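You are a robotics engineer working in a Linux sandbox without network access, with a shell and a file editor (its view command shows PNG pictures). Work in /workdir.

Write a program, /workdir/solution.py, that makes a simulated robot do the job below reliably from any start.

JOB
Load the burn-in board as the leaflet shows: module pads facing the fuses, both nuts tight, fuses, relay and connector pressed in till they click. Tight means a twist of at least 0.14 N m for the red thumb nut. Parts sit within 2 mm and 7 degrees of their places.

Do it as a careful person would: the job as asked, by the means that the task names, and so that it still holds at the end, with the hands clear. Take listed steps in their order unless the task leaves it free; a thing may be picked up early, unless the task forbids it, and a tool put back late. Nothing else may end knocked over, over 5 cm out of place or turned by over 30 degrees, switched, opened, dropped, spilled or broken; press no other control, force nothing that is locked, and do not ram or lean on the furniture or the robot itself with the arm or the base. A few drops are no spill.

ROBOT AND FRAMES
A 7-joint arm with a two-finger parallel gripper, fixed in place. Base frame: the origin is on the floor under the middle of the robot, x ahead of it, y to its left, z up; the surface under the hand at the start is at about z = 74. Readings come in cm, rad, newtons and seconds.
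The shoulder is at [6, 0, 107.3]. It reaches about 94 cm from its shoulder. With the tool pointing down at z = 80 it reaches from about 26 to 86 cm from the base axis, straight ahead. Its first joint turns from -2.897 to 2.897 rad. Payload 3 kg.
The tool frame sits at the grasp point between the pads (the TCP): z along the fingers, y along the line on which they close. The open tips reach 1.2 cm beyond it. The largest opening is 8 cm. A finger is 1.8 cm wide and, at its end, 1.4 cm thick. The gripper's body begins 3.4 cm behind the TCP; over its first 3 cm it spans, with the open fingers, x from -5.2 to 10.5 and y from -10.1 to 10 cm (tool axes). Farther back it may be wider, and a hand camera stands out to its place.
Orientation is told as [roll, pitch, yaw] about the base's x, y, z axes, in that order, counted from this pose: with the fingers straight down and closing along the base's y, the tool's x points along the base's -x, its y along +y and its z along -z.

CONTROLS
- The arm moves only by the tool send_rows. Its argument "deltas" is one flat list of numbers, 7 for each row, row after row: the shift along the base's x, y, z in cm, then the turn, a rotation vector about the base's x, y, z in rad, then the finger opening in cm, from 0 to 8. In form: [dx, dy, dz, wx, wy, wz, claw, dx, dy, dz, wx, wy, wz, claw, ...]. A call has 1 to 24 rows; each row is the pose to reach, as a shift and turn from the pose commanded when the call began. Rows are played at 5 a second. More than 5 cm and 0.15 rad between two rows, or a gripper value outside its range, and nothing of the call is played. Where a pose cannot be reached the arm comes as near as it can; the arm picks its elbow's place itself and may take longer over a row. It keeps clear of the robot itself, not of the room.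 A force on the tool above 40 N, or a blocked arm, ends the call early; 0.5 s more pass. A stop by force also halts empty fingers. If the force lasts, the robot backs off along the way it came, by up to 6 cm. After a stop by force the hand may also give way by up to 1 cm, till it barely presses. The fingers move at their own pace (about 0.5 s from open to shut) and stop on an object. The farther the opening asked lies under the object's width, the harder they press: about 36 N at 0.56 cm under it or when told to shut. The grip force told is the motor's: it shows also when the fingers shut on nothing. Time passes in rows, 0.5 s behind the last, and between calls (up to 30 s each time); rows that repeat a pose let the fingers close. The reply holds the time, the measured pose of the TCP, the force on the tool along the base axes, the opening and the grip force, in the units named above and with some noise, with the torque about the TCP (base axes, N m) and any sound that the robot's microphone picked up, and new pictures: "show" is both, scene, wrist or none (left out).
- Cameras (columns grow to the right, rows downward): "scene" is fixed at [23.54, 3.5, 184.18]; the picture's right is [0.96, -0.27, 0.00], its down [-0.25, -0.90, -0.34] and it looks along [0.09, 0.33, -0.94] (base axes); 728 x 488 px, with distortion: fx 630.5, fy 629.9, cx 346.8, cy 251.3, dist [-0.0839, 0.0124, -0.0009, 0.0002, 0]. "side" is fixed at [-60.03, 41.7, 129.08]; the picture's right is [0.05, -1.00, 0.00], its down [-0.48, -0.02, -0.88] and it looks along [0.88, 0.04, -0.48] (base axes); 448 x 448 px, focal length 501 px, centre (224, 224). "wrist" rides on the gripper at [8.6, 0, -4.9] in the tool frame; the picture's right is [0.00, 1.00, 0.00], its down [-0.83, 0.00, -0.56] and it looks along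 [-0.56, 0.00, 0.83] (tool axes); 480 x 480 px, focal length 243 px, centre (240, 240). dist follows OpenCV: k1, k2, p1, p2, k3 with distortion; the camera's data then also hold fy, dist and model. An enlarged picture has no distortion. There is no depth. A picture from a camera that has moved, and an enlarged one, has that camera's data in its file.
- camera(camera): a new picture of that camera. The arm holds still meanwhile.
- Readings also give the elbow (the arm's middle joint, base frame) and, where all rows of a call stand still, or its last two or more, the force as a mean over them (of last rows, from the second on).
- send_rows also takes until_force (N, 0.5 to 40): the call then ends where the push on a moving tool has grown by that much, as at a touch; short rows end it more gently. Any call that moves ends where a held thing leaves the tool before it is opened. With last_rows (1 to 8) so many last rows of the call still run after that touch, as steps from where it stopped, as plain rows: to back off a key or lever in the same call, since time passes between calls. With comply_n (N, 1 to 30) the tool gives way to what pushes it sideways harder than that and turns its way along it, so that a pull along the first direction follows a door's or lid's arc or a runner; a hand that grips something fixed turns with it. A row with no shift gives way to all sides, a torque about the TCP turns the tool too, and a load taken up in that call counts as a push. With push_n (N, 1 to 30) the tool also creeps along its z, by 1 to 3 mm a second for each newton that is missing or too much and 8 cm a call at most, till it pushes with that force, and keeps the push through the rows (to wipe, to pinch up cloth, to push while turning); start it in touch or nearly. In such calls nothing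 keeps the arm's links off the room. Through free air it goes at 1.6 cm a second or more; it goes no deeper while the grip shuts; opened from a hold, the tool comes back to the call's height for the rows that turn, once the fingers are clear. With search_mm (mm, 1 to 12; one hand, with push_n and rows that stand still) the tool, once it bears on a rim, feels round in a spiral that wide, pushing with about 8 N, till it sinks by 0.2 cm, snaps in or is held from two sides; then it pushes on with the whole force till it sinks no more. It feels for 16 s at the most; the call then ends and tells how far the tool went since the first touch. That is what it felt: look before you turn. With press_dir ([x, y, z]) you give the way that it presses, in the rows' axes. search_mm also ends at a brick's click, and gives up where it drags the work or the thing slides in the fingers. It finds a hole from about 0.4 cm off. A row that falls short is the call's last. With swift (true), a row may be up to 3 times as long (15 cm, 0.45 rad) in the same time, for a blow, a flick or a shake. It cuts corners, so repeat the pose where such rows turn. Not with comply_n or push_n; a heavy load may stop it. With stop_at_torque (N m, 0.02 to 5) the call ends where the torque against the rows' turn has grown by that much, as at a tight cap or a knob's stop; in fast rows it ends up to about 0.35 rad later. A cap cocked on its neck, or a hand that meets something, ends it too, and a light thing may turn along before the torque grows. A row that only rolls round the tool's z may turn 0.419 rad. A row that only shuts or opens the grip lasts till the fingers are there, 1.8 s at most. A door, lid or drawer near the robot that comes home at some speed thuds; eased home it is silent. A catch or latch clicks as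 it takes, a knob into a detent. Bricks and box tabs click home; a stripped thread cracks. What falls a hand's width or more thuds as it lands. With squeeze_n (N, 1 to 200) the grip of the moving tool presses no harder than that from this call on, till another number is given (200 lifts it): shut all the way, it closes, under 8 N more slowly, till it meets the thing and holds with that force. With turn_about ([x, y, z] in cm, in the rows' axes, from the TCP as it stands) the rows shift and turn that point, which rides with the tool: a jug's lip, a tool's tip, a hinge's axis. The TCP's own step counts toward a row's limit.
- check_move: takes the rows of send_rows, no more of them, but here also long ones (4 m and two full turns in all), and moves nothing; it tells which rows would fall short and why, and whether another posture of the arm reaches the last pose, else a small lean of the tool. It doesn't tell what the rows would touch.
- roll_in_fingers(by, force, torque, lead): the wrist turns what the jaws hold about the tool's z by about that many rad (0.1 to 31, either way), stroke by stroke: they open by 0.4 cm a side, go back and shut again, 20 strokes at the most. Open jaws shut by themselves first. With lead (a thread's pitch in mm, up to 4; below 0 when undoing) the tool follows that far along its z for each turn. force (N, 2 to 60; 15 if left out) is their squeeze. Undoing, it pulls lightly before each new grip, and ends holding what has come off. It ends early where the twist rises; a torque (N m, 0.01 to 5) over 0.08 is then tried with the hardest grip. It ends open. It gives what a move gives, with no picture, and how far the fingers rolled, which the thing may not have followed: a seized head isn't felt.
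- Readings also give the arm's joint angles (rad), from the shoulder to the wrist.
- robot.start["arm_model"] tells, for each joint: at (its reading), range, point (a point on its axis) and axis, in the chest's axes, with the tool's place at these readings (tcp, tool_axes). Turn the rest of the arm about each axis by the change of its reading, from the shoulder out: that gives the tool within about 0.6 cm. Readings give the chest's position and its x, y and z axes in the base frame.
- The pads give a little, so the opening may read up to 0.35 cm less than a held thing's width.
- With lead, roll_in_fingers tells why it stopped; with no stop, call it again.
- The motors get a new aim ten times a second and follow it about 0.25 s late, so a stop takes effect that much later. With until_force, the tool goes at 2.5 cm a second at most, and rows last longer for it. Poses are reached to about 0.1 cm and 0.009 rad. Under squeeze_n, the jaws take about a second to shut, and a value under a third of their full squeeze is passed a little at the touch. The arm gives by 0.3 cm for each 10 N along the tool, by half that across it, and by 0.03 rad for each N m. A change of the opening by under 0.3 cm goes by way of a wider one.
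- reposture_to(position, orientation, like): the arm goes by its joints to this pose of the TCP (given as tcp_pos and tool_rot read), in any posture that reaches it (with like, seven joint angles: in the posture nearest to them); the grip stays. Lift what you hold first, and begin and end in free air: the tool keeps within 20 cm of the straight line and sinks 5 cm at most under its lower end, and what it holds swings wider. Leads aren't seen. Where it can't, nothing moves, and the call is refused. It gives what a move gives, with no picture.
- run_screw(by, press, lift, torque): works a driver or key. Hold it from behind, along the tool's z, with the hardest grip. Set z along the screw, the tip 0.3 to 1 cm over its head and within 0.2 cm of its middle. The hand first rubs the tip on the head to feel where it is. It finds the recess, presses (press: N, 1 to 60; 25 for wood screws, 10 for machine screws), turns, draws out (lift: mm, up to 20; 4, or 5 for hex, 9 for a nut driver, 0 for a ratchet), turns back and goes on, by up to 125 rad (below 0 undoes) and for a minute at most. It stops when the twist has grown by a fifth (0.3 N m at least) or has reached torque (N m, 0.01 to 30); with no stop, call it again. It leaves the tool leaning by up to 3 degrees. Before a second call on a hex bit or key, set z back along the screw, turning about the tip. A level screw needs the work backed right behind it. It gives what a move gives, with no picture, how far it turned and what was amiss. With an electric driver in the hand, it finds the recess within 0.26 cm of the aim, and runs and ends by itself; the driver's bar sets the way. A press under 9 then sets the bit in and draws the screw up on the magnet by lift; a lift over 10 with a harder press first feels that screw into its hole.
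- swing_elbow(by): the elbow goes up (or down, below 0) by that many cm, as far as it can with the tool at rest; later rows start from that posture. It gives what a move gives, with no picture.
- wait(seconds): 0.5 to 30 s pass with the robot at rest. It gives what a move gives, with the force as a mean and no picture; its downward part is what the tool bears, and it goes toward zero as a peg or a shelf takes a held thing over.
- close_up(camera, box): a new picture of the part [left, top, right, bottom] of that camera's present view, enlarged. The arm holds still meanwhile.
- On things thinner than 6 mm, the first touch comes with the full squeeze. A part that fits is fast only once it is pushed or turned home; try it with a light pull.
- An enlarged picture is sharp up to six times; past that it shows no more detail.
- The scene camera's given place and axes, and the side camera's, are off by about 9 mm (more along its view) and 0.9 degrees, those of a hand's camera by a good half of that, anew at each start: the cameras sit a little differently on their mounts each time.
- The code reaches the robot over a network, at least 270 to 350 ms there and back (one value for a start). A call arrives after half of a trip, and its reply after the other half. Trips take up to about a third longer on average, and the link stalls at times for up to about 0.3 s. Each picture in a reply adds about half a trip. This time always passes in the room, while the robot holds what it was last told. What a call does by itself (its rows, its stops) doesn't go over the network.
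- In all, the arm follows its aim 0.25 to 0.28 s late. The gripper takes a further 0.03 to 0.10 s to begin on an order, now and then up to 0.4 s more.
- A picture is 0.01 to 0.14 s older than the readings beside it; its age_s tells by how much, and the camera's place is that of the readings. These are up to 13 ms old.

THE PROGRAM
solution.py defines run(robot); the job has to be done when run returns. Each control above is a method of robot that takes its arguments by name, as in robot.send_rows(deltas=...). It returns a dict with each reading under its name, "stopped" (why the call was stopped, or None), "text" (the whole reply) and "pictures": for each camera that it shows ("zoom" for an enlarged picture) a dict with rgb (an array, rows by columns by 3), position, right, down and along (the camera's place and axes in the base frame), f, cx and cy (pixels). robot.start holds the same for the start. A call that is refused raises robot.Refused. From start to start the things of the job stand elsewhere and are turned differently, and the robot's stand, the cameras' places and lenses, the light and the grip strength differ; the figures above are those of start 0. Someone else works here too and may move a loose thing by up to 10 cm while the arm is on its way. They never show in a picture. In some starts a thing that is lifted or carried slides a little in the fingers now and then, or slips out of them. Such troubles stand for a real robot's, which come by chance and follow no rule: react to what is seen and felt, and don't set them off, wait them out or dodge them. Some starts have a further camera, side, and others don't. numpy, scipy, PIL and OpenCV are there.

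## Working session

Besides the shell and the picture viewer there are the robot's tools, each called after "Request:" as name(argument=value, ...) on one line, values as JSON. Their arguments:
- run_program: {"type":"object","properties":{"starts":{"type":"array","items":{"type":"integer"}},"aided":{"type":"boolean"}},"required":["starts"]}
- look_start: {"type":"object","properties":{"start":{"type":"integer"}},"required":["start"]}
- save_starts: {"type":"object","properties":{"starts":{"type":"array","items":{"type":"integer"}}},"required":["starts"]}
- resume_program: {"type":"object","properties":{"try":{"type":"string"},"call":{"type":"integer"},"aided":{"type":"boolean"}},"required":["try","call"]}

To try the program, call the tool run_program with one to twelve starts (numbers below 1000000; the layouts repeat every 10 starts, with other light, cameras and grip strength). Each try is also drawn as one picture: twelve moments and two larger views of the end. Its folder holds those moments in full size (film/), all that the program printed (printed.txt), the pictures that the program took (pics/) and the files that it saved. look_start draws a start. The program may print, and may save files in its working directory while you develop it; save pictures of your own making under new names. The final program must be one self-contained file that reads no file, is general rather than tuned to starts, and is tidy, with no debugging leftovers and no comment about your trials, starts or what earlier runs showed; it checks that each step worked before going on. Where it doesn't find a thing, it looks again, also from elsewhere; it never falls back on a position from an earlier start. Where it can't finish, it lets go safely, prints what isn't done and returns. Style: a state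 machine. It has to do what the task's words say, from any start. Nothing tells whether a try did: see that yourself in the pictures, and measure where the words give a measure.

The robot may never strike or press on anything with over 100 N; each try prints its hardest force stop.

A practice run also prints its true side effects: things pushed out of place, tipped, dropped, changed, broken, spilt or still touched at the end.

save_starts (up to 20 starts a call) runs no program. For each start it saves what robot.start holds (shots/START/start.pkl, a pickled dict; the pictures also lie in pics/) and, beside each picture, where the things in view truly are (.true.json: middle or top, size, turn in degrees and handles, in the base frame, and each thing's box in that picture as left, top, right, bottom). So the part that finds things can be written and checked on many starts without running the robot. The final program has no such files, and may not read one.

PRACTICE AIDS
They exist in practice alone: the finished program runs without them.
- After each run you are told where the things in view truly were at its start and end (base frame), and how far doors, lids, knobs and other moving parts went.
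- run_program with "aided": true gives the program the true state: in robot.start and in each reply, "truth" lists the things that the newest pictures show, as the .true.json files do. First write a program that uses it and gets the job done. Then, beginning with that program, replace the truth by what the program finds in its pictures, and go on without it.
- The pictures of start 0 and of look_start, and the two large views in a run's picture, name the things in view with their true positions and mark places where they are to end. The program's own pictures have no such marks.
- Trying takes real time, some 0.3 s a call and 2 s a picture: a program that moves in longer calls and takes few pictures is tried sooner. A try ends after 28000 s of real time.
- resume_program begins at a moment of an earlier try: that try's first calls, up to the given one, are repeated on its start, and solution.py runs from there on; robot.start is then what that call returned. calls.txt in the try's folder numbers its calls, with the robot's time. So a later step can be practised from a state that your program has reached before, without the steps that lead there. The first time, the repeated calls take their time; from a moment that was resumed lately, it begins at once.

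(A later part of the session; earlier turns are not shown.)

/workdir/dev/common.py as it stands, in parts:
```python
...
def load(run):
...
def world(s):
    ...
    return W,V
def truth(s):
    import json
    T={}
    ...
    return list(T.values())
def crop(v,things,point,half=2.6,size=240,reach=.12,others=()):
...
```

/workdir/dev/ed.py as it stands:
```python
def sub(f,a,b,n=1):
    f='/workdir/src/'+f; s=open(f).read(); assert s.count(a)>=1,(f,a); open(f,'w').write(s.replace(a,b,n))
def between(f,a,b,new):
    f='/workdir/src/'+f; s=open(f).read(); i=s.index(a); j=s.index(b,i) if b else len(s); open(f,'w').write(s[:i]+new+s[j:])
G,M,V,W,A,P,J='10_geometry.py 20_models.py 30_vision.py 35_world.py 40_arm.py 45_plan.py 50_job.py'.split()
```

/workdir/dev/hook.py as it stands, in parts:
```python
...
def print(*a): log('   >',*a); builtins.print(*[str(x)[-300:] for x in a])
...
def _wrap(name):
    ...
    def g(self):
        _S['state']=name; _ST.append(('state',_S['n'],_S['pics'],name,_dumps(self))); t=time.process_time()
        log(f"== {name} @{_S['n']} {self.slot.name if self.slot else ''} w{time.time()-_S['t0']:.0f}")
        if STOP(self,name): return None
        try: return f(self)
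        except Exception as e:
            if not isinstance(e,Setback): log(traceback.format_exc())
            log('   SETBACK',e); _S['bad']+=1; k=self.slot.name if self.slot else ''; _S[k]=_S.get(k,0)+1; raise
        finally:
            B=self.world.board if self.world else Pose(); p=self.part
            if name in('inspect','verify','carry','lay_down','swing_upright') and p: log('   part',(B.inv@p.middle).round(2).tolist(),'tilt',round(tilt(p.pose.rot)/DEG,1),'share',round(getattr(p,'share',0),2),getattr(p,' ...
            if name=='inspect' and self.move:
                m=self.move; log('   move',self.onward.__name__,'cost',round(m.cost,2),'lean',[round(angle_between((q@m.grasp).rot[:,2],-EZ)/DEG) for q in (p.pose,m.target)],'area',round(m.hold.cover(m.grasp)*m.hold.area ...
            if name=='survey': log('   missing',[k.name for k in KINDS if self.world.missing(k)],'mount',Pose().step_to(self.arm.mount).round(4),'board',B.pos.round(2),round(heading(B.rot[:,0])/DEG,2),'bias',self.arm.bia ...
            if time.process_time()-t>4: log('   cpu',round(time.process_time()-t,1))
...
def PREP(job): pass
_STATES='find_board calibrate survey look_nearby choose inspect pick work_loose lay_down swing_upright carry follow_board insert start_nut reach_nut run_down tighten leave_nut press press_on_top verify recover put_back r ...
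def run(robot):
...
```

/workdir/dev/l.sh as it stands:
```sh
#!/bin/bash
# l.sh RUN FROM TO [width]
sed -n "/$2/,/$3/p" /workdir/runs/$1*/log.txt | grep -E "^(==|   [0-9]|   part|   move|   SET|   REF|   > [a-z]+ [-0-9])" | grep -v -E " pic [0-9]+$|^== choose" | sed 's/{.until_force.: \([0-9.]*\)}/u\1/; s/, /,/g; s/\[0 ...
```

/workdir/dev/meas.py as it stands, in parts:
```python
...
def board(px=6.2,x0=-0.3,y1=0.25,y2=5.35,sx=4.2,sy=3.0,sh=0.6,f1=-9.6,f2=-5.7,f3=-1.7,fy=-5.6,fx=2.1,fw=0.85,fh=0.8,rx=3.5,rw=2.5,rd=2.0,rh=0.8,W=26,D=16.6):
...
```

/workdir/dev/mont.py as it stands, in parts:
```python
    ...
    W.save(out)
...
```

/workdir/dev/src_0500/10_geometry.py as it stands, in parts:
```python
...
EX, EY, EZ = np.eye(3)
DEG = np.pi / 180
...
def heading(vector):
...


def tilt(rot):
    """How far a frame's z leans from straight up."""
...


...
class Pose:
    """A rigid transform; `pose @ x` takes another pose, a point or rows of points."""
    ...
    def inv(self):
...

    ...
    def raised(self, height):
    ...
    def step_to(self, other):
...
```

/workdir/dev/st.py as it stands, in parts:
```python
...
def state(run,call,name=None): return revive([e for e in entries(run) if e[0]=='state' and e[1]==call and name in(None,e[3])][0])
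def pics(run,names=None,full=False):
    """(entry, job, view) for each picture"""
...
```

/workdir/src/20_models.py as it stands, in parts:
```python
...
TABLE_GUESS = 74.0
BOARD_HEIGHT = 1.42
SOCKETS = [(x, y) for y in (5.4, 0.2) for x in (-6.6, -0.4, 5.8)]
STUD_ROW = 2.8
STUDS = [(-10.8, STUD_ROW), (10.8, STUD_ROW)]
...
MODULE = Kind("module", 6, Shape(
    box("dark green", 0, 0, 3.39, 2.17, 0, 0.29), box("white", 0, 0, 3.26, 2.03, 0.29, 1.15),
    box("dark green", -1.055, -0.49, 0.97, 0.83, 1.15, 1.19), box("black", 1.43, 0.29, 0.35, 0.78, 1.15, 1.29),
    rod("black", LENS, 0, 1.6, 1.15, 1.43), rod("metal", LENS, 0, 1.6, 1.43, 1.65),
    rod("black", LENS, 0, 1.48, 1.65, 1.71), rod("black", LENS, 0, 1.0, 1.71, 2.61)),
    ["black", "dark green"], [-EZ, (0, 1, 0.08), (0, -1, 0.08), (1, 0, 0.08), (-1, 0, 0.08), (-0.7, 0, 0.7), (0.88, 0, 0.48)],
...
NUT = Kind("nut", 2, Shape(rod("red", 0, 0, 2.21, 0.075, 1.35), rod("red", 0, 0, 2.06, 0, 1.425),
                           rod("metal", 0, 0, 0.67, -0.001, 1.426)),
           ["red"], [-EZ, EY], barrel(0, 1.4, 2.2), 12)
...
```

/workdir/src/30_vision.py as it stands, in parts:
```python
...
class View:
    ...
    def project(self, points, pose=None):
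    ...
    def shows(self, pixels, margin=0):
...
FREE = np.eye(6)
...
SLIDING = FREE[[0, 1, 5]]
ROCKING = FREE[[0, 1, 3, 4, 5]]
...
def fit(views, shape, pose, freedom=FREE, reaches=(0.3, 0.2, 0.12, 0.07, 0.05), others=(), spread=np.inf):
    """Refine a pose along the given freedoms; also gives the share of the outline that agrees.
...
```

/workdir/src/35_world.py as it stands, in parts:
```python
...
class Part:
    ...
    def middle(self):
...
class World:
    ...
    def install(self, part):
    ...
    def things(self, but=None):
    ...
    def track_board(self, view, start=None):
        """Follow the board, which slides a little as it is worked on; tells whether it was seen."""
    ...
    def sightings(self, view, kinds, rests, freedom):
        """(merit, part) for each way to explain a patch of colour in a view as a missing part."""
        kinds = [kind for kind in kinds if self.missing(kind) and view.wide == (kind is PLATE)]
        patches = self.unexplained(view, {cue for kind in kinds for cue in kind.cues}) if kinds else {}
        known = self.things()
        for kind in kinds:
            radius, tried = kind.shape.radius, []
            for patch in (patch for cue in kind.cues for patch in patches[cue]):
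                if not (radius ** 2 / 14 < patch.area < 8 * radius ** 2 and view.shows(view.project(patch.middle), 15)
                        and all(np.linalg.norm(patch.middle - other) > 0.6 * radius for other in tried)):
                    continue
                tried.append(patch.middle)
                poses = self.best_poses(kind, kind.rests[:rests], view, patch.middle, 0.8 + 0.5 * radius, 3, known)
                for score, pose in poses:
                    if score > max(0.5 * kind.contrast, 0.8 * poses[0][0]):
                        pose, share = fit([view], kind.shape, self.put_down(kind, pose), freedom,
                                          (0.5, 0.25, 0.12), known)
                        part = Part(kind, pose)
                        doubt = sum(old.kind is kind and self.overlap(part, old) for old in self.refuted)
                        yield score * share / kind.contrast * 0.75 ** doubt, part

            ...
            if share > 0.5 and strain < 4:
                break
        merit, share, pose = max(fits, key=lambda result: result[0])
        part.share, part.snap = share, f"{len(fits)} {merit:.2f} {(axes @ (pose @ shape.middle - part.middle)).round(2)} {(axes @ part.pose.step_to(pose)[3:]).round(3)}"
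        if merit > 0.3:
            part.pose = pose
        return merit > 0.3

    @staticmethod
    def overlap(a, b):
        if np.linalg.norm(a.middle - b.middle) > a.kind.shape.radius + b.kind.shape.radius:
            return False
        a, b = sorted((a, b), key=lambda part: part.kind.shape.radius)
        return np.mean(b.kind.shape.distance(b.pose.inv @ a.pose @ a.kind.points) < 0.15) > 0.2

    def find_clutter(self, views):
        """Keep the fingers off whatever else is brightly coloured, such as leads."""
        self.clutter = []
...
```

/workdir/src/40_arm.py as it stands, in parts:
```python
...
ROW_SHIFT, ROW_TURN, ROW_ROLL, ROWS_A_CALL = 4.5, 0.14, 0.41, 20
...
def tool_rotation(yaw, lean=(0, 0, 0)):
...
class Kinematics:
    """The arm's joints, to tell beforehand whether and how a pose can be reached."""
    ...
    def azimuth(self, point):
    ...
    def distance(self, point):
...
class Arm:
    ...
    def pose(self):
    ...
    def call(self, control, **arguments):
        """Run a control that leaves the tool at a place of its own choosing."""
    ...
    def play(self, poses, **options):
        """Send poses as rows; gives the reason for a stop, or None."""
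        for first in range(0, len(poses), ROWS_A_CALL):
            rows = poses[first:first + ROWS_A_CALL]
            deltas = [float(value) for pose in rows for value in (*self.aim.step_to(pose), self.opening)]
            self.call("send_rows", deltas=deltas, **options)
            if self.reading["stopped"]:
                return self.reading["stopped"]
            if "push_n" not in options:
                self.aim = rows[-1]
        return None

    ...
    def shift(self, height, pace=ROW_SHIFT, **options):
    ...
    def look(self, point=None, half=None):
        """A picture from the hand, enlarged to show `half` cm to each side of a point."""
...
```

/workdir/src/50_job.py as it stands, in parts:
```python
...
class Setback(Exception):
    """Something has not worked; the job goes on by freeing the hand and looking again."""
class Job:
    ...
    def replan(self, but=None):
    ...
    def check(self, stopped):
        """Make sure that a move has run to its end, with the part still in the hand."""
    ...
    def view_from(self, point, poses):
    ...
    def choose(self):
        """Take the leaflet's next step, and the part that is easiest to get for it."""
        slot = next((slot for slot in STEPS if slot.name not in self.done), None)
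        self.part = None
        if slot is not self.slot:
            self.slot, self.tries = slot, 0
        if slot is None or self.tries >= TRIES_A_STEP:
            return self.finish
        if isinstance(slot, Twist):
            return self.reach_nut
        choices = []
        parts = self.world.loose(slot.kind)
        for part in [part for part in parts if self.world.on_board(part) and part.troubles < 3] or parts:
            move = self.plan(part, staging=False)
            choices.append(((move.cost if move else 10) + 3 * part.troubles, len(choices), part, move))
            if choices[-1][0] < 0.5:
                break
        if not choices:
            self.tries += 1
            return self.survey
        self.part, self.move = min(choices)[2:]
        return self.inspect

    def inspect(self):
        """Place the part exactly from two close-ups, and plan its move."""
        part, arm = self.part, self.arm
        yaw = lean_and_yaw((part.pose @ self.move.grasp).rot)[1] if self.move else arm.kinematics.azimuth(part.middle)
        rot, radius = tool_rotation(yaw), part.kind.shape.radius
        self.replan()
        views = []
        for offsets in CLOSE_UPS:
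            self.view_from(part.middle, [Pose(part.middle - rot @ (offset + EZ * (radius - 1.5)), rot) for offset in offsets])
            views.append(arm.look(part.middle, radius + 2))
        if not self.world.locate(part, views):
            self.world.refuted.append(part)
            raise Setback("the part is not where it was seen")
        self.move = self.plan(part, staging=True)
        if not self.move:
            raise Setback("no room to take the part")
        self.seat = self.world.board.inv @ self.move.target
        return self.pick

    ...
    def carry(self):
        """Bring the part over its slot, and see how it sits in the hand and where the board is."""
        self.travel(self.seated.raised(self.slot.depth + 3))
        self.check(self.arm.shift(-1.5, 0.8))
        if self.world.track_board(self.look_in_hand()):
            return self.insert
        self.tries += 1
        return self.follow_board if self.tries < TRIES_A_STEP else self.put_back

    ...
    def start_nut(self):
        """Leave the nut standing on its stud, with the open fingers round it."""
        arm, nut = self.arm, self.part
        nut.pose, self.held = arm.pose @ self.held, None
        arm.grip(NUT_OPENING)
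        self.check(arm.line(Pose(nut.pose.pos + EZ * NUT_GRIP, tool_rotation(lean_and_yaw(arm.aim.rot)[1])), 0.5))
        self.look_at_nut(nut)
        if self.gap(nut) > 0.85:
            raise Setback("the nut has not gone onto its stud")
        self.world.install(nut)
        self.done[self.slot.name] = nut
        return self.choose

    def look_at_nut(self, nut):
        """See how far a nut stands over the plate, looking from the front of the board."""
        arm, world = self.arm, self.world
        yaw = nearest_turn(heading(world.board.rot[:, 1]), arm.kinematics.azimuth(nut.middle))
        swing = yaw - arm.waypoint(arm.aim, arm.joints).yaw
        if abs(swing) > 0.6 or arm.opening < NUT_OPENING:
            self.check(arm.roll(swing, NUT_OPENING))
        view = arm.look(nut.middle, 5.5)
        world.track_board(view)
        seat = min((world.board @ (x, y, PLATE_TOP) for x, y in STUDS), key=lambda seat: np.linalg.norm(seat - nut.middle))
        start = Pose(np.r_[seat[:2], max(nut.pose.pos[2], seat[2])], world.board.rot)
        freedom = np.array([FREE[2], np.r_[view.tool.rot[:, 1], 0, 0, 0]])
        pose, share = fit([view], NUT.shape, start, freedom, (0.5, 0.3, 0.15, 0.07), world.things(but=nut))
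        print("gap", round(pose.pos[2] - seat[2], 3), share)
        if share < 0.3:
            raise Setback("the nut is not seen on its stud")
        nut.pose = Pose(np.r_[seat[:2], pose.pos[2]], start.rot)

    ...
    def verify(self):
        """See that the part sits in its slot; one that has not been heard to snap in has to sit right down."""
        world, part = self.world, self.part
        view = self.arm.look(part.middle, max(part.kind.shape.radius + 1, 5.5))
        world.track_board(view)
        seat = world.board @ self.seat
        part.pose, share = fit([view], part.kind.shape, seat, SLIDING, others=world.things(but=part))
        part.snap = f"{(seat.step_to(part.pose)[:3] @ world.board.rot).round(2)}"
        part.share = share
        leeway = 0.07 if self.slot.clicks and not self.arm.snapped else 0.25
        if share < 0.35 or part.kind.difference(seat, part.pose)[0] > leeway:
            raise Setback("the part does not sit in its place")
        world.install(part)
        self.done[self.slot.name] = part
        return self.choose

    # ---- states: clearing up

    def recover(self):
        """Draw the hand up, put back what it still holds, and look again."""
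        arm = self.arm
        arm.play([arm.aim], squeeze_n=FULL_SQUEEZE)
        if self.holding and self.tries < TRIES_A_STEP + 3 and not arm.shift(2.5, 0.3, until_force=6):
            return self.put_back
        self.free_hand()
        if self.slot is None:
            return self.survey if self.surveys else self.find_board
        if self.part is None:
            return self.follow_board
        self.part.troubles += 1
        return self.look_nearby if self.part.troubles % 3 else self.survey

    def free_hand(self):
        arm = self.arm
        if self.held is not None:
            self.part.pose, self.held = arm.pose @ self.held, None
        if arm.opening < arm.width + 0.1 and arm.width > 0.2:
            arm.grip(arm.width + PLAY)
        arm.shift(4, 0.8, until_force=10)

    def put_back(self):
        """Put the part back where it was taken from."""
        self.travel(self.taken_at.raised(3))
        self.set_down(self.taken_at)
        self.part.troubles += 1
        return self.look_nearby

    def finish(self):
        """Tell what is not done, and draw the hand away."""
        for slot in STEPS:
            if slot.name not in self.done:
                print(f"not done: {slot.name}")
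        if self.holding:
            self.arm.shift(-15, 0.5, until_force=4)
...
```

```bash
cd /workdir; dev/l.sh 021 "== survey" "XXXX" 170 | tail -130
```

```text
 t172 r1 [-25.84,16.41,0.51] F [-0.2,-0.1,0.0] w 2.07 
 t174 r3 [z2.0] [-25.86,16.44,2.57] F [0.3,0.7,0.4] w 2.07 
== carry @85 module 3 w221
 t179 r20 [25.28,-18.05,6.18] yaw -1.9 [-0.54,-1.59,8.66] F [0.8,-0.7,-0.3] w 2.07 
 t181 r7 [6.32,6.95,-3.07] yaw -0.5 [5.72,5.45,5.51] F [-0.4,0.9,0.0] w 2.07 
 t182 r2 [z-1.5] [5.76,5.47,4.04] F [0.8,0.9,0.1] w 2.07 
 part [5.76,5.48,3.44] tilt 0.2 share 0.66 1 0.66 [-0.01 -0.02 0. ] [ 0. 0.004 -0. ] board 0.81 [ 0.03 -0.02]
== insert @89 module 3 w233
 t184 r3 [0.05,-0.1,-1.12] u5 err [0.01,-0.02,0.84] F [0.1,0.2,-0.9] w 2.07 
 t187 r6 [z-1.04] u5 err [0.01,-0.05,-0.01] F [0.6,0.3,0.3] w 2.07 TOUCH 
 t188 r1 [5.79,5.33,2.2] F [-0.1,0.1,-0.0] w 2.69 
 t190 r5 [z5.5] [5.88,5.28,7.72] F [-0.4,0.6,0.0] w 2.69 
== verify @93 module 3 w241
 part [5.83,5.35,1.59] tilt 0.0 share 0.69 [ 0.03 -0.05 0. ] board 0.9 [0.01 0.02]
== inspect @94 module 4 w246
 t197 r15 [-40.32,0.97,4.08] yaw 1.7 [-34.57,6.22,11.7] F [-0.1,0.3,-0.2] w 7.97 
 t199 r3 [-1.07,6.93,-4.97] [-35.67,13.11,6.7] F [0.4,0.4,0.3] w 7.97 
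 part [-35.59,13.14,-0.11] tilt 0.0 share 0.79 0.07 0.003
 move carry cost 0.91 lean [3,3] area 0.91 tool [-35.64,13.45,0.39] [-6.6,-0.12,2.09]
== pick @98 module 4 w257
 t204 r2 [-0.02,0.29,-2.02] [-35.64,13.38,4.73] F [0.2,0.4,0.2] w 3.96 
 t205 r2 [0.0,0.02,-1.5] [-35.61,13.5,3.2] F [-0.6,-0.3,0.0] w 3.96 
 t207 r6 [z-2.51] u4 [-35.63,13.46,0.77] F [0.8,-0.1,0.6] w 3.96 
 t208 r3 [z-0.43] u3 [-35.61,13.51,0.32] F [0.3,0.4,-0.9] w 3.96 
 t210 r1 [-35.61,13.51,0.31] F [0.1,0.0,-0.0] w 3.29 
 t211 r3 [z2.0] [-35.59,13.54,2.39] F [0.2,0.6,0.2] w 3.29 
== carry @104 module 4 w268
 t216 r20 [19.74,-9.26,6.18] yaw -2.2 [-15.83,4.21,8.54] F [0.5,1.1,-0.3] w 3.29 
 t219 r11 [9.29,-4.36,-3.04] yaw -1.1 [-6.63,-0.15,5.46] F [-0.0,-0.4,-0.6] w 3.29 
 t220 r2 [z-1.5] [-6.69,-0.17,3.99] F [-0.8,-0.2,0.0] w 3.29 
 part [-6.65,0.28,3.54] tilt 0.2 share 0.63 1 0.62 [ 0.02 -0.01 0.03] [ 0. 0.004 -0. ] board 0.94 [ 0.02 -0.05]
== insert @108 module 4 w284
 t223 r3 [0.09,-0.04,-1.24] u5 err [0.08,0.03,0.72] F [1.1,0.9,0.8] w 3.29 
 t224 r1 [-0.06,-0.02,-0.01] err [0.09,0.0,0.71] F [0.1,0.1,-0.8] w 3.29 
 t225 r1 [-0.07,-0.0,-0.0] err [0.0,-0.01,0.69] F [-0.1,-0.3,0.3] w 3.29 
 t227 r5 [z-0.89] u5 err [-0.04,0.01,-0.02] F [-0.1,-1.1,3.5] w 3.29 
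 t228 r1 [-6.6,-0.13,1.81] F [0.9,-0.3,0.7] w 4.1 
 t229 r5 [z5.5] [-6.68,-0.11,2.32] F [-0.0,0.1,-0.4] w 3.97 the held thing left the tool 
 SETBACK the held thing left the tool; the commanded pose is now the measured one
 > module 4: the held thing left the tool; the commanded pose is now the measured one
== recover @114 module 4 w296
 t230 r1 {'squeeze_n': 200} [-6.66,-0.12,2.3] F [0.1,-0.0,0.1] w 3.97 
 t231 r1 [-6.66,-0.12,2.3] F [-0.0,0.0,-0.2] w 4.71 
 t234 r6 [z4.0] u10 [-6.66,-0.11,6.29] F [-0.6,-1.1,-0.1] w 4.71 
== look_nearby @117 module 4 w300
 t236 r6 [0.04,0.31,22.37] yaw 0.4 [-6.64,0.27,28.67] F [-0.2,-0.2,-0.3] w 8.0 
== inspect @120 module 4 w310
 t245 r10 [-20.07,7.59,-16.4] yaw 1.2 [-26.69,7.82,12.3] F [-0.3,1.1,-0.2] w 8.0 
 t247 r3 [6.99,-0.05,-5.01] [-19.51,7.69,7.35] F [-0.6,0.4,0.3] w 8.0 
 part [-19.7,7.76,0.38] tilt 0.0 share 0.75 0.06 0.021
 move carry cost 0.06 lean [0,0] area 0.93 tool [-19.7,7.76,0.84] [-6.6,0.2,2.04]
== pick @124 module 4 w323
 t252 r2 [-0.05,0.02,-2.11] [-19.67,7.72,5.18] F [0.3,-0.8,0.4] w 2.72 
 t253 r2 [-0.01,0.01,-1.5] [-19.65,7.78,3.65] F [0.5,0.1,-0.8] w 2.72 
 t255 r6 [z-2.51] u4 [-19.69,7.77,1.12] F [-0.1,-0.8,-0.3] w 2.72 
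 t256 r2 [z-0.33] u3 [-19.74,7.82,0.78] F [0.2,0.6,-0.1] w 2.72 
 t258 r1 [-19.74,7.82,0.78] F [-0.0,-0.2,0.4] w 2.1 
 t259 r3 [z2.0] [-19.77,7.78,2.78] F [0.3,-0.4,0.4] w 2.1 
== carry @130 module 4 w334
 t262 r10 [13.06,-7.56,2.54] [-6.74,0.09,5.34] F [0.1,-0.6,-0.2] w 2.1 
 t263 r2 [z-1.5] [-6.75,0.29,4.53] F [1.4,-2.8,17.1] w 2.1 
 part [-6.76,0.25,4.13] tilt 0.4 share 0.61 1 0.60 [-0.02 -0.02 -0.01] [ 0. 0.004 -0. ] board 0.95 [0.03 0. ]
== insert @133 module 4 w343
 t265 r4 [0.14,-0.06,-1.85] u5 err [-0.17,0.09,2.57] F [0.4,-0.8,4.5] w 2.1 TOUCH 
 SETBACK the force on the tool changed by as much as was asked; the commanded pose now lies on the row's line,as far along as the tool got
 > module 4: the force on the tool changed by as much as was asked; the commanded pose now lies on the row's line,as far along as the tool got
== recover @134 module 4 w346
 t266 r1 {'squeeze_n': 200} [-6.76,0.12,4.56] F [-0.2,-0.0,2.2] w 2.1 
 t269 r9 [z2.5] u6 [-6.69,0.13,6.99] F [0.1,-0.4,-0.5] w 2.1 
== put_back @136 module 4 w350
 t272 r10 [-12.96,7.51,-3.26] [-19.69,7.58,3.75] F [0.0,0.1,-0.2] w 2.1 
 t274 r5 [-0.06,0.2,-2.47] u3 [-19.75,7.88,1.32] F [-0.4,-0.4,-0.5] w 2.1 
 t275 r11 [z-1.5] u2 [-19.76,7.85,1.0] F [0.3,-0.3,0.0] w 2.1 TOUCH 
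 t277 r1 [-19.76,7.85,1.0] F [-0.2,-0.1,0.1] w 2.72 
 t278 r5 [z5.5] [-19.77,7.8,6.54] F [-0.1,0.4,-0.3] w 2.72 
== look_nearby @141 module 4 w362
 t281 r9 [0.02,0.02,20.58] yaw -1.1 [-19.73,7.9,27.13] F [0.8,0.6,0.0] w 7.96 
== inspect @144 module 4 w370
 t288 r9 [-6.98,-0.19,-14.81] yaw 1.1 [-26.75,7.61,12.25] F [-0.6,0.9,-0.5] w 7.96 
 t290 r3 [7.01,0.13,-4.99] [-19.66,7.88,7.45] F [0.4,-0.1,0.4] w 7.96 
 part [-19.69,7.78,0.39] tilt 0.0 share 0.78 0.02 0.012
 move carry cost 0.06 lean [0,0] area 0.93 tool [-19.69,7.78,0.84] [-6.6,0.2,2.04]
== pick @148 module 4 w382
 t295 r2 [0.01,-0.04,-2.14] [-19.69,7.87,5.22] F [0.6,0.2,0.0] w 2.72 
 t296 r2 [-0.0,-0.03,-1.51] [-19.69,7.76,3.67] F [0.1,0.3,0.1] w 2.72 
 t298 r6 [z-2.53] u4 [-19.74,7.74,1.05] F [-0.4,0.0,-0.8] w 2.72 
 t300 r2 [z-0.26] u3 [-19.72,7.74,0.87] F [0.8,0.4,-0.1] w 2.72 
 t301 r1 [-19.71,7.74,0.85] F [0.0,-0.0,-0.1] w 2.1 
 t302 r3 [z2.0] [-19.73,7.76,2.86] F [0.2,-0.2,-0.5] w 2.1 
== carry @154 module 4 w393
 t305 r10 [13.07,-7.58,2.56] [-6.68,0.15,5.41] F [0.4,-0.1,0.2] w 2.1 
 t306 r2 [z-1.5] [-6.64,0.21,4.65] F [0.5,-4.5,16.8] w 2.1 
 part [-6.63,0.24,4.17] tilt 0.5 share 0.58 1 0.58 [ 0. -0.01 0.01] [ 0. 0.001 -0. ] board 0.92 [0.02 0.02]
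== insert @157 module 4 w402
 t309 r4 [0.01,-0.01,-1.88] u5 err [-0.02,0.05,2.61] F [1.1,-1.1,3.0] w 2.1 TOUCH 
 SETBACK the force on the tool changed by as much as was asked; the commanded pose now lies on the row's line,as far along as the tool got
 > module 4: the force on the tool changed by as much as was asked; the commanded pose now lies on the row's line,as far along as the tool got
== recover @158 module 4 w405
 t310 r1 {'squeeze_n': 200} [-6.63,0.19,4.66] F [-0.1,0.2,3.1] w 2.1 
 t312 r9 [z2.5] u6 [-6.69,0.21,7.06] F [0.1,-0.6,0.0] w 2.1 
== put_back @160 module 4 w412
 t315 r10 [-13.06,7.49,-3.32] [-19.6,7.61,3.84] F [-0.4,0.0,-0.8] w 2.1 
 t317 r5 [-0.1,0.11,-2.49] u3 [-19.8,7.74,1.3] F [-0.3,0.4,-0.5] w 2.1 
 t319 r11 [z-1.5] u2 [-19.77,7.74,0.86] F [0.1,-0.2,0.1] w 2.1 TOUCH 
 t321 r1 [-19.77,7.74,0.86] F [0.3,0.1,0.2] w 2.69 
 t322 r5 [z5.5] [-19.83,7.68,6.29] F [0.8,0.4,-0.2] w 2.69 
== look_nearby @165 module 4 w424
 t325 r9 [0.02,0.01,20.72] yaw -1.1 [-19.79,7.73,27.05] F [z-0.3] w 8.0 
== inspect @168 module 4 w433
 t331 r9 [-7.02,-0.08,-14.79] yaw 1.1 [-26.82,7.77,12.27] F [0.7,-0.4,-1.0] w 8.0 
 t333 r3 [7.01,0.08,-5.0] [-19.8,7.7,7.28] F [0.6,-0.3,0.2] w 8.0 
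 part [-19.76,7.77,0.38] tilt 0.0 share 0.76 0.05 0.018
 move carry cost 0.06 lean [0,0] area 0.93 tool [-19.76,7.77,0.84] [-6.6,0.2,2.04]
== pick @172 module 4 w445
 t338 r2 [0.03,0.02,-2.09] [-19.81,7.76,5.18] F [0.2,-0.5,-0.2] w 2.72 
 t340 r2 [0.02,0.0,-1.5] [-19.8,7.82,3.73] F [-0.6,-1.3,-0.1] w 2.72 
 t342 r6 [z-2.59] u4 [-19.75,7.75,1.08] F [-0.2,-0.4,0.8] w 2.72 
 t343 r2 [z-0.29] u3 [-19.75,7.76,0.84] F [-0.4,-0.4,0.3] w 2.72 
 t344 r1 [-19.75,7.75,0.82] F [-0.1,-0.1,0.0] w 2.06 
 t346 r3 [z2.0] [-19.71,7.77,2.83] F [0.1,-0.1,0.0] w 2.06 
== carry @178 module 4 w457
 t349 r10 [13.17,-7.57,2.62] [-6.5,0.18,5.47] F [0.2,-0.1,-0.3] w 2.06 
 t350 r2 [z-1.5] [-6.53,0.28,4.57] F [1.5,-3.0,14.7] w 2.06 
 part [-6.6,0.31,4.14] tilt 0.6 share 0.62 1 0.62 [-0.03 -0.02 -0.02] [ 0. 0.005 -0. ] board 0.93 [ 0.03 -0.02]
== insert @181 module 4 w465
 t352 r4 [-0.02,-0.13,-1.86] u5 err [-0.03,0.15,2.6] F [0.3,-0.0,2.5] w 2.06 TOUCH 
 SETBACK the force on the tool changed by as much as was asked; the commanded pose now lies on the row's line,as far along as the tool got
 > module 4: the force on the tool changed by as much as was asked; the commanded pose now lies on the row's line,as far along as the tool got
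== recover @182 module 4 w468
 > real 468 sim 352.2 calls 182 pics 51 done 3
```

View /workdir/runs/021_start20/film.png

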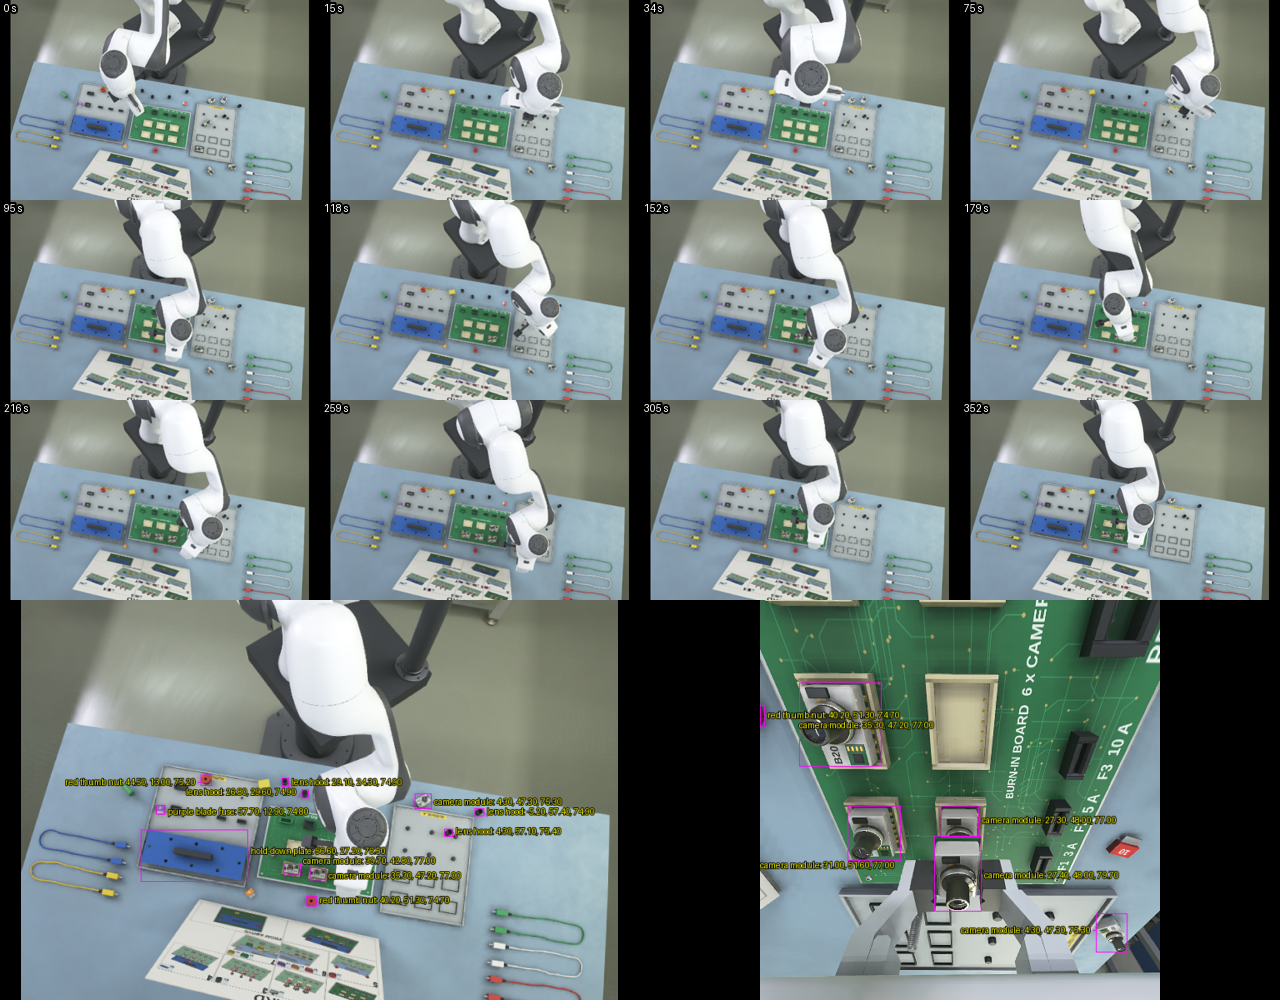

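```bash
cd /workdir/dev; cat st.py; cat common.py | head -80; python3 - <<'E'
from st import *
for c,n in ((117,'look_nearby'),(120,'inspect')):
    j=state('021',c,n); B=j.world.board
    print(n,[(p.kind.name,(B.inv@p.middle).round(1).tolist(),round(tilt(p.pose.rot)/DEG),p.installed) for p in j.world.parts if p.kind is MODULE])
E
```

```text
from common import *
import json
from PIL import Image
exec(open('/workdir/dev/hook.py').read(),globals())
def rdir(run): return glob.glob(f'/workdir/runs/{run}*')[0]
def entries(run): return pickle.load(open(rdir(run)+'/states.pkl','rb'))
def revive(e,full=True):
    j=_loads(e[4])
    if j.world and 'table' not in j.world.__dict__: j.world.table=j.world.board.raised(-BOARD_HEIGHT)
    if j.world and full: j.world.ground=j.world.lay_ground(); j.replan()
    return j
def state(run,call,name=None): return revive([e for e in entries(run) if e[0]=='state' and e[1]==call and name in(None,e[3])][0])
def pics(run,names=None,full=False):
    """(entry, job, view) for each picture"""
    F=[f for f in sorted(glob.glob(rdir(run)+'/pics/*.json')) if '/000_' not in f and 'true' not in f]; E=[e for e in entries(run) if e[0]=='pic']
    for e,f in zip(E,F[len(F)-len(E):]):
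        if names and e[3] not in names: continue
        j=revive(e,full); d=json.load(open(f)); d['rgb']=np.array(Image.open(f[:-5]+'.png').convert('RGB'))
        v=View(d,j.arm.mount,j.arm.gain); v.tool=v.told@CAMERA.inv; v.blockers=[(fingers(j.arm.width),v.tool)]; yield e,j,v
import sys,pickle,glob,numpy as np,cv2
sys.path.insert(0,'/workdir/dev')
from mont import mont
for _f in sorted(glob.glob('/workdir/src/*.py')): exec(compile(open(_f).read(),_f,'exec'),globals())
np.set_printoptions(precision=3,suppress=True,linewidth=160)
def draw(view,things,reach=None,col=(255,0,255)):
    im=np.clip(view.rgb,0,255).astype('u1').copy()
    for shape,pose in things:
        o=find_outline(view,shape,pose,reach or 0.05)
        for p,w in zip(view.project(pose@o.points),o.weights): cv2.circle(im,tuple(int(round(a*8)) for a in p),6,col if w>0.2 else (0,255,255),-1,cv2.LINE_AA,3)
    return im
def pfit(views_poses,make,params,free,reaches=(0.3,0.2,0.1,0.07,0.05,0.05),freedom=LEVEL):
    """views_poses: list of [views,pose]; fits named params and poses"""
    params=dict(params); nf=len(freedom)
    for reach in reaches:
        shape=make(**params)
        O=[[find_outline(v,shape,p,reach) for v in vs] for vs,p in views_poses]
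        w=np.concatenate([o.weights for os in O for o in os])
        def res(x):
            s=make(**{**params,**{k:params[k]+x[i] for i,k in enumerate(free)}}); out=[]
            for j,((vs,p),os) in enumerate(zip(views_poses,O)):
                q=p.nudged(x[len(free)+nf*j:len(free)+nf*j+nf]@freedom)
                out+=[misfit(v,o._replace(points=s.on_edges(o.edges,o.fractions)),q) for v,o in zip(vs,os)]
            return np.concatenate(out)
        z=np.zeros(len(free)+nf*len(views_poses)); x=solve(res,w,reach/3,z,z); r=res(x)
        for i,k in enumerate(free): params[k]+=x[i]
        for j,vp in enumerate(views_poses): vp[1]=vp[1].nudged(x[len(free)+nf*j:len(free)+nf*j+nf]@freedom)
    print({k:round(float(params[k]),3) for k in free},'med',np.median(abs(r[w>.2])).round(4),'share',np.mean((abs(r)<.035)&(w>.2)).round(2),[(p.pos,round(heading(p.rot[:,0])/DEG,2)) for _,p in views_poses][:3])
    return params
import inspect
def defaults(f): return {k:v.default for k,v in inspect.signature(f).parameters.items()}

def load(run):
    D=pickle.load(open(glob.glob(f'/workdir/runs/{run}*/log.pkl')[0],'rb')); V=[]
    mount=Pose(*D['mount'])
    import json
    J=[json.load(open(f)) for f in sorted(glob.glob(f'/workdir/runs/{run}*/pics/*.json')) if '/000_' not in f]
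    for c,j in zip(D['L'],J):
        if len(J)==len(D['L']): c['told']=(j['position'],Rotation.from_matrix(np.array([j['right'],j['down'],j['along']]).T).as_matrix())
        R=c['told'][1]; v=View(dict(rgb=c['rgb'],right=R[:,0],down=R[:,1],along=R[:,2],position=c['told'][0],f=c['f'],cx=c['c'][0]+.5,cy=c['c'][1]+.5),mount)
        v.tag=c['tag']; v.tool=Pose(*c['tool']); v.width=c['width']; v.blockers=[(fingers(c['width']),v.tool)]; V.append(v)
    B=Pose(*D['board'])
    if run in RUNS.values():
        import os
        f=f'/workdir/dev/cal_{run}.pkl'
        if not os.path.exists(f):
            m,b=calibrate([v for v in V if v.tag=='cal'],B); pickle.dump((m.pos,m.rot,b.pos,b.rot),open(f,'wb'))
        a=pickle.load(open(f,'rb')); mount=Pose(*a[:2]); B=Pose(*a[2:])
        for v in V: v.pose=v.told@mount
        pl=Plan(V[0],B@(0,-1,-1.42),20,3); q=B.inv@pl.points; m=pl.seen&(np.abs(q[...,1]+1)>11)&(np.abs(q[...,1]+1)<17)&(np.abs(q[...,0])<14)
        g=TABLE_COLOUR/np.median(V[0].sample(V[0].project(pl.points))[m],0)
        for v in V: v.rgb=(v.rgb*g).astype('f4')
    return V,B,mount,D
RUNS={s:('009' if s in(2,3) else '010')+f'_start{s}' for s in range(10)}
def true_board(B):
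    yaw=round(heading(B.rot[:,0])/(np.pi/4))*np.pi/4; R=turn(EZ*yaw); p=R@np.round(R.T@B.pos); return flat_pose(p[0],p[1],75.42,yaw)

def world(s):
    V,B,M,D=load(RUNS[s]); W=World(B); d=pickle.load(open(f'/workdir/dev/world{s}.pkl','rb'))
    W.fixtures={f[0]:Pose(*p) for f,p in zip(FIXTURES,d['fix'])}; W.ground=Terrain(W.table,[(BOARD,B),*W.fixtures.items()])
    W.parts=[Part(KINDS[k],Pose(p,r)) for k,p,r in d['parts']]; W.clutter=[(Shape(Piece(*c)),Pose(p,r)) for c,p,r in d['clutter']]
    return W,V
def truth(s):
    import json
    T={}
    for f in glob.glob(f'/workdir/shots/{s}/pics/*true.json')+glob.glob(f'/workdir/shots/{s+10}/pics/*true.json'):
        for t in json.load(open(f))['things']: T[tuple(t['centre'])]=t
    return list(T.values())
def crop(v,things,point,half=2.6,size=240,reach=.12,others=()):
    u=v.project(point); h=half*v.scale(point); k=size/(2*h)
    im=np.clip(cv2.warpAffine(v.rgb,np.array([[k,0,size/2-k*u[0]],[0,k,size/2-k*u[1]]]),(size,size),flags=cv2.INTER_CUBIC),0,255).astype('u1')
    for sh,p in things:
        o=find_outline(v,sh,p,reach,others)
        if not o.expected: continue
        for q,w,r in zip((v.project(p@o.points)-u)*k+size/2,o.weights,misfit(v,o,p)): cv2.circle(im,tuple(int(round(a*8)) for a in q),9,(255,0,255) if w>.2 and abs(r)<max(.035,1.2/v.scale(point)) else (0,255,255),-1,cv2.LINE_AA,3)
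    return im
look_nearby [('module', [5.8, 5.4, 1.6], 0, True), ('module', [-6.6, 0.2, 1.6], 0, False), ('module', [-6.6, 5.4, 1.6], 0, True), ('module', [-22.4, -16.4, -0.1], 0, False), ('module', [6.5, -25.7, -0.4], 135, False), ('module', [-0.4, 5.3, 1.6], 0, True)]
inspect [('module', [5.8, 5.4, 1.6], 0, True), ('module', [-6.6, 5.4, 1.6], 0, True), ('module', [-22.4, -16.4, -0.1], 0, False), ('module', [6.5, -25.7, -0.4], 135, False), ('module', [-0.4, 5.3, 1.6], 0, True), ('module', [-19.7, 7.8, 0.4], 3, False)]
```

```bash
cd /workdir/dev; cat > t30.py <<'E'
from st import *
run=sys.argv[1]
P=[(e,j,v) for e,j,v in pics(run,['survey'])][:11]
views=[v for _,_,v in P]
j=state(run,P[-1][0][1],'choose'); W=j.world; B=W.board
for p in W.parts: print(p.kind.name,(B.inv@p.middle).round(1),round(tilt(p.pose.rot)/DEG))
W.parts=[p for p in W.parts if p.kind is not MODULE]
for rests,fr in ((1,SLIDING),(None,ROCKING)):
  for i,v in enumerate(views):
    for m,p in W.sightings(v,[MODULE],rests,fr): print(rests,i,round(m,2),(B.inv@p.middle).round(1),round(tilt(p.pose.rot)/DEG))
pt=B@(-19.7,7.8,0.4)
ims=[crop(v,[],pt,4,300) for v in views if v.shows(v.project(pt))]
cv2.imwrite('/workdir/pics/a.png',np.hstack(ims)[...,::-1])
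E
python3 t30.py 021
```

```text
plate [28.8  6.2  1. ] 0
relay [ 15.6 -13.2   0.2] 0
nut [ 0.1 11.7 -0.7] 0
hood [-29.2  -9.6  -0. ] 0
hood [ -2.  -14.5  -0.5] 0
nut [ 30.3 -12.4  -0.2] 0
hood [-10.  -18.6  -0.5] 0
hood [-36.2 -16.1  -0.5] 0
hood [  6.1 -13.2  -0.5] 0
red fuse [ -9.8 -12.8  -1.2] 90
module [-25.8  16.5  -0.1] 0
hood [ 11.4 -15.4  -0.5] 0
orange fuse [14.2 12.4 -1.2] 90
connector [48.5 -6.4 -0.1] 0
module [-35.6  13.1  -0.1] 0
module [-28.3 -17.7  -0.1] 0
module [-22.4 -16.5  -0.1] 0
purple fuse [39.7 -3.2 -0.7] 90
module [  6.6 -25.8  -0.4] 135
module [-21.6  -4.9   0.4] 0
1 2 0.77 [-28.3 -17.7  -0.1] 0
1 2 0.77 [-28.3 -17.7  -0.1] 0
1 3 0.88 [-25.8  16.5  -0.1] 0
1 3 0.76 [-35.6  13.1  -0.1] 0
1 3 0.78 [-35.6  13.1  -0.1] 0
1 4 0.76 [-22.4 -16.5  -0.1] 0
1 4 0.76 [-28.3 -17.7  -0.1] 0
1 4 0.59 [-21.6  -4.9   0.4] 0
1 4 0.78 [-22.4 -16.5  -0.1] 0
1 4 0.78 [-28.3 -17.7  -0.1] 0
1 4 0.77 [-22.4 -16.5  -0.1] 0
1 5 0.89 [-25.8  16.5  -0.1] 0
1 5 0.56 [-19.6   7.7   0.4] 0
1 5 0.82 [-25.8  16.5  -0.1] 0
1 7 0.05 [  8.5 -25.   -0.1] 0
1 9 0.07 [ 25.1 -23.2  -0.1] 0
1 9 0.03 [ 26.3 -21.6  -0.1] 0
None 2 0.81 [-28.3 -17.7  -0.1] 2
None 2 0.8 [-28.3 -17.7  -0.1] 1
None 3 0.89 [-25.8  16.5  -0.1] 2
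None 3 0.75 [-35.6  13.1  -0.1] 4
None 3 0.79 [-35.6  13.1  -0.1] 4
None 3 0.18 [-43.5  13.7  -0.4] 92
None 3 0.2 [-44.6  14.1   0.2] 95
None 3 0.17 [-43.5  13.7  -0.4] 93
None 3 0.13 [-43.4  17.5  -0.3] 87
None 3 0.19 [-44.6  18.1   0.1] 97
None 3 0.14 [-43.5  17.6  -0.5] 98
None 3 0.28 [-44.5  11.    0. ] 115
None 3 0.28 [-43.9   9.8  -0.3] 134
None 3 0.23 [-44.2   9.8  -0.3] 128
None 3 0.24 [-44.7   7.2  -0.2] 123
None 3 0.26 [-44.4   5.8  -0.2] 126
None 3 0.14 [-44.4   6.2  -0.1] 122
None 4 0.74 [-22.4 -16.5  -0.1] 1
None 4 0.79 [-28.3 -17.7  -0.1] 1
None 4 0.63 [-21.7  -4.9   0.4] 2
None 4 0.79 [-22.4 -16.5  -0.1] 2
None 4 0.76 [-28.3 -17.7  -0.1] 2
None 4 0.76 [-22.4 -16.5  -0.1] 1
None 5 0.92 [-25.8  16.5  -0.1] 1
None 5 0.57 [-19.7   7.7   0.4] 4
None 5 0.87 [-25.8  16.5  -0.1] 0
None 7 0.94 [  6.8 -25.6  -0.7] 157
None 7 0.65 [  7.1 -25.5   0.6] 89
None 7 0.44 [  6.5 -25.6   0.1] 111
None 8 0.19 [13.2  6.1  1.3] 82
None 8 0.15 [13.2  6.1  1.3] 83
None 8 0.21 [14.2  7.   0.1] 111
None 9 0.33 [ 24.7 -23.4  -0.3] 132
None 9 0.23 [ 24.7 -23.3  -0.1] 123
None 9 0.31 [ 24.7 -23.4  -0.3] 132
None 9 0.29 [ 24.7 -23.3  -0. ] 119
```

View /workdir/pics/a.png

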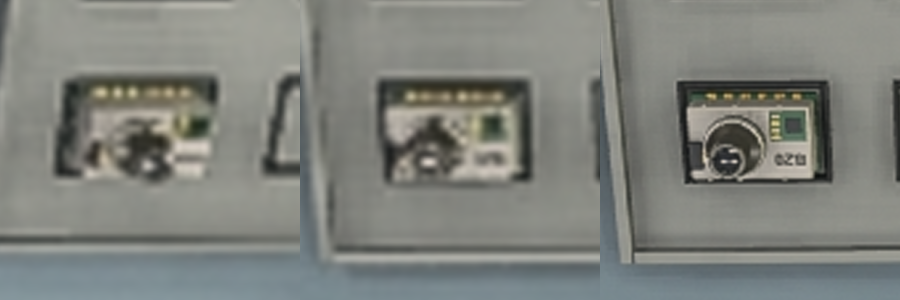

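```bash
cd /workdir/dev; python3 - <<'E'
from ed import *
sub(M,'''BOARD_HEIGHT = 1.42
''','''BOARD_HEIGHT = 1.42
TABLE_FRONT = -22.5  # the y beyond which the table has ended
''')
sub(W,'''                if not (radius ** 2 / 14 < patch.area < 8 * radius ** 2 and view.shows(view.project(patch.middle), 15)
                        and all(''','''                if not (radius ** 2 / 14 < patch.area < 8 * radius ** 2 and view.shows(view.project(patch.middle), 15)
                        and (self.table.inv @ patch.middle)[1] > TABLE_FRONT
                        and all(''')
between(A,'''        for first in range(0, len(poses), ROWS_A_CALL):''','''        return None

    def line''','''        while poses:
            rows, poses = poses[:ROWS_A_CALL], poses[ROWS_A_CALL:]
            deltas = [float(value) for pose in rows for value in (*self.aim.step_to(pose), self.opening)]
            stopped = self.call("send_rows", deltas=deltas, **options)["stopped"]
            if stopped and "left the tool" in stopped and self.opening > 0:
                # The part was let go on purpose, so the move goes on from the nearest row.
                gaps = [np.linalg.norm(self.aim.step_to(pose) * (1, 1, 1, 30, 30, 30)) for pose in rows]
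                poses = rows[np.argmin(gaps):] + poses
            elif stopped:
                return stopped
            elif "push_n" not in options:
                self.aim = rows[-1]
''')
sub(J,'''        self.check(self.arm.shift(-1.5, 0.8))
''','''        self.check(self.arm.shift(-1.5, 0.5, until_force=5))
''')
sub(J,'''        self.part = None
        if slot is not self.slot:''','''        self.part = self.seat = None
        if slot is not self.slot:''')
sub(J,'''        self.seat = self.world.board.inv @ self.move.target
''','''        self.seat = None if self.onward == self.lay_down else self.world.board.inv @ self.move.target
''')
sub(J,'''        self.part.troubles += 1
        return self.look_nearby if self.part.troubles % 3 else self.survey
''','''        self.part.troubles += 1
        if self.seat and np.linalg.norm(self.part.pose.pos - self.world.board @ self.seat.pos) < 6:
            return self.look_at_slot
        return self.look_nearby if self.part.troubles % 3 else self.survey

    def look_at_slot(self):
        """See whether a part that has left the fingers over its slot has gone into it."""
        world, part, slot = self.world, self.part, self.slot
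        seat, rot = world.board @ self.seat, tool_rotation(heading(world.board.rot[:, 1]))
        self.replan()
        self.view_from(seat.pos, [Pose(seat.pos + EZ * (part.kind.shape.radius / 2 + 8), rot)])
        view = self.arm.look(seat @ part.kind.shape.middle, max(part.kind.shape.radius + 1, 5.5))
        world.track_board(view)
        seat = world.board @ self.seat
        pose, share = world.fit_on_axis(part, view, seat.raised(slot.entered / 2))
        offset = pose.pos - seat.pos
        if share < 0.4 or np.linalg.norm(offset[:2]) > 0.2 or not -0.15 < offset[2] < slot.entered or part.troubles > 4:
            self.seat = None
            return self.look_nearby
        part.pose = pose
        if slot.kind is NUT:
            return self.accept
        return self.press_on_top if slot.clicks else self.verify
''')
sub(J,'''            raise Setback("the nut has not gone onto its stud")
        self.world.install(nut)
        self.done[self.slot.name] = nut
        return self.choose
''','''            raise Setback("the nut has not gone onto its stud")
        return self.accept
''')
sub(J,'''        start = Pose(np.r_[seat[:2], max(nut.pose.pos[2], seat[2])], world.board.rot)
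        freedom = np.array([FREE[2], np.r_[view.tool.rot[:, 1], 0, 0, 0]])
        pose, share = fit([view], NUT.shape, start, freedom, (0.5, 0.3, 0.15, 0.07), world.things(but=nut))
''','''        start = Pose(np.r_[seat[:2], max(nut.pose.pos[2], seat[2])], world.board.rot)
        pose, share = world.fit_on_axis(nut, view, start)
''')
sub(J,'''            raise Setback("the part does not sit in its place")
        world.install(part)
        self.done[self.slot.name] = part
        return self.choose
''','''            raise Setback("the part does not sit in its place")
        return self.accept

    def accept(self):
        self.world.install(self.part)
        self.done[self.slot.name] = self.part
        return self.choose
''')
sub(W,'''    @staticmethod
    def overlap''','''    def fit_on_axis(self, part, view, start):
        """The (pose, share) of a part that may sit higher or lower in its slot, and a little to one side."""
        freedom = np.array([FREE[2], np.r_[view.tool.rot[:, 1], 0, 0, 0]])
        return fit([view], part.kind.shape, start, freedom, (0.5, 0.3, 0.15, 0.07), self.things(but=part))

    @staticmethod
    def overlap''')
E
sed -i "s/review finish/review look_at_slot finish/" hook.py
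cat > t31.py <<'E'
from common import *
s=5
W,V=world(s); K=Kinematics(pickle.load(open(f'/workdir/shots/{s}/start.pkl','rb')))
print(K.limits, K.shoulder)
for p in W.parts: print(p.kind.name,(W.board.inv@p.middle).round(1),p.middle.round(1),round(tilt(p.pose.rot)/DEG),round(heading(p.pose.rot[:,0])/DEG),round(K.distance(p.middle)),round(K.azimuth(p.middle)/DEG))
for t in truth(s): print(t['name'] if 'name' in t else t, t['centre'])
print([(W.board.inv@p).pos for p in W.fixtures.values()])
E
python3 t31.py
```

```text
[[-2.862  2.862]
 [-1.728  1.728]
 [-2.862  2.862]
 [ 0.105  3.037]
 [-2.862  2.862]
 [-0.576  3.124]
 [-3.648  2.077]] [  6.01   0.   107.3 ]
plate [36.4  7.4  1.1] [66.3 33.2 76.5] 2 111 69 29
hood [-15.1  12.3  -0.5] [33.3 73.1 74.9] 0 -8 78 70
module [-26.5  16.7  -0.1] [28.4 84.3 75.3] 0 19 87 75
hood [-29.7  -2.6  -0. ] [12.4 72.9 75.4] 0 -11 73 85
hood [ -2.4 -17.2  -0.5] [21.4 43.3 74.9] 0 32 46 70
hood [ -3.2 -12.   -0.5] [24.5 47.5 74.9] 0 16 51 69
red fuse [16.2 -7.8 -0.7] [41.3 36.8 74.8] 90 39 51 46
orange fuse [32.4 -4.8 -0.7] [54.9 27.5 74.8] 90 -106 56 29
purple fuse [ 33.5 -17.4  -1.2] [46.7 17.8 74.3] 90 -31 44 24
nut [46.4 -7.6 -0.7] [62.8 15.6 74.7] 0 -8 59 15
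connector [  9.  -14.9  -0.1] [31.2 36.9 75.3] 0 6 45 56
module [-44.4  -4.4  -0.1] [ 0.8 81.9 75.3] 0 0 82 94
nut [ 29.7 -12.8  -0.2] [47.3 23.7 75.3] 0 -5 48 30
relay [18.3  4.5  0.7] [51.4 44.1 76.1] 0 11 63 44
module [-12.2 -15.   -0.1] [16.1 51.7 75.3] 0 -7 53 79
module [-26.1 -23.1  -0. ] [ 0.5 55.8 75.4] 119 -23 56 96
module [-34.3  -7.1  -0.3] [ 6.1 72.9 75.2] 110 -124 73 90
module [-21.8   7.7   0.4] [25.3 74.6 75.8] 1 -45 77 75
hood [19.6  3.6 -0.1] [51.8 42.5 75.3] 86 57 62 43
camera module [16.2, 51.7, 75.3]
lens hood [33.4, 73.0, 74.9]
camera module [-4.4, 72.0, 75.3]
lens hood [6.2, 71.8, 75.4]
camera module [25.5, 74.5, 75.8]
lens hood [24.5, 47.5, 74.9]
camera module [1.1, 81.7, 75.3]
lens hood [21.5, 43.3, 74.9]
camera module [-1.4, 63.4, 75.3]
lens hood [6.9, 59.5, 74.9]
camera module [28.5, 84.0, 75.3]
lens hood [12.6, 72.8, 75.4]
hold-down plate [66.3, 33.2, 76.5]
red thumb nut [62.8, 15.5, 74.7]
red thumb nut [47.3, 23.7, 75.2]
purple blade fuse [46.7, 17.7, 74.3]
[array([-27.669,  -1.478,  -1.42 ]), array([28.79 , -1.473, -1.42 ]), array([-0.343, 17.771, -0.87 ])]
```

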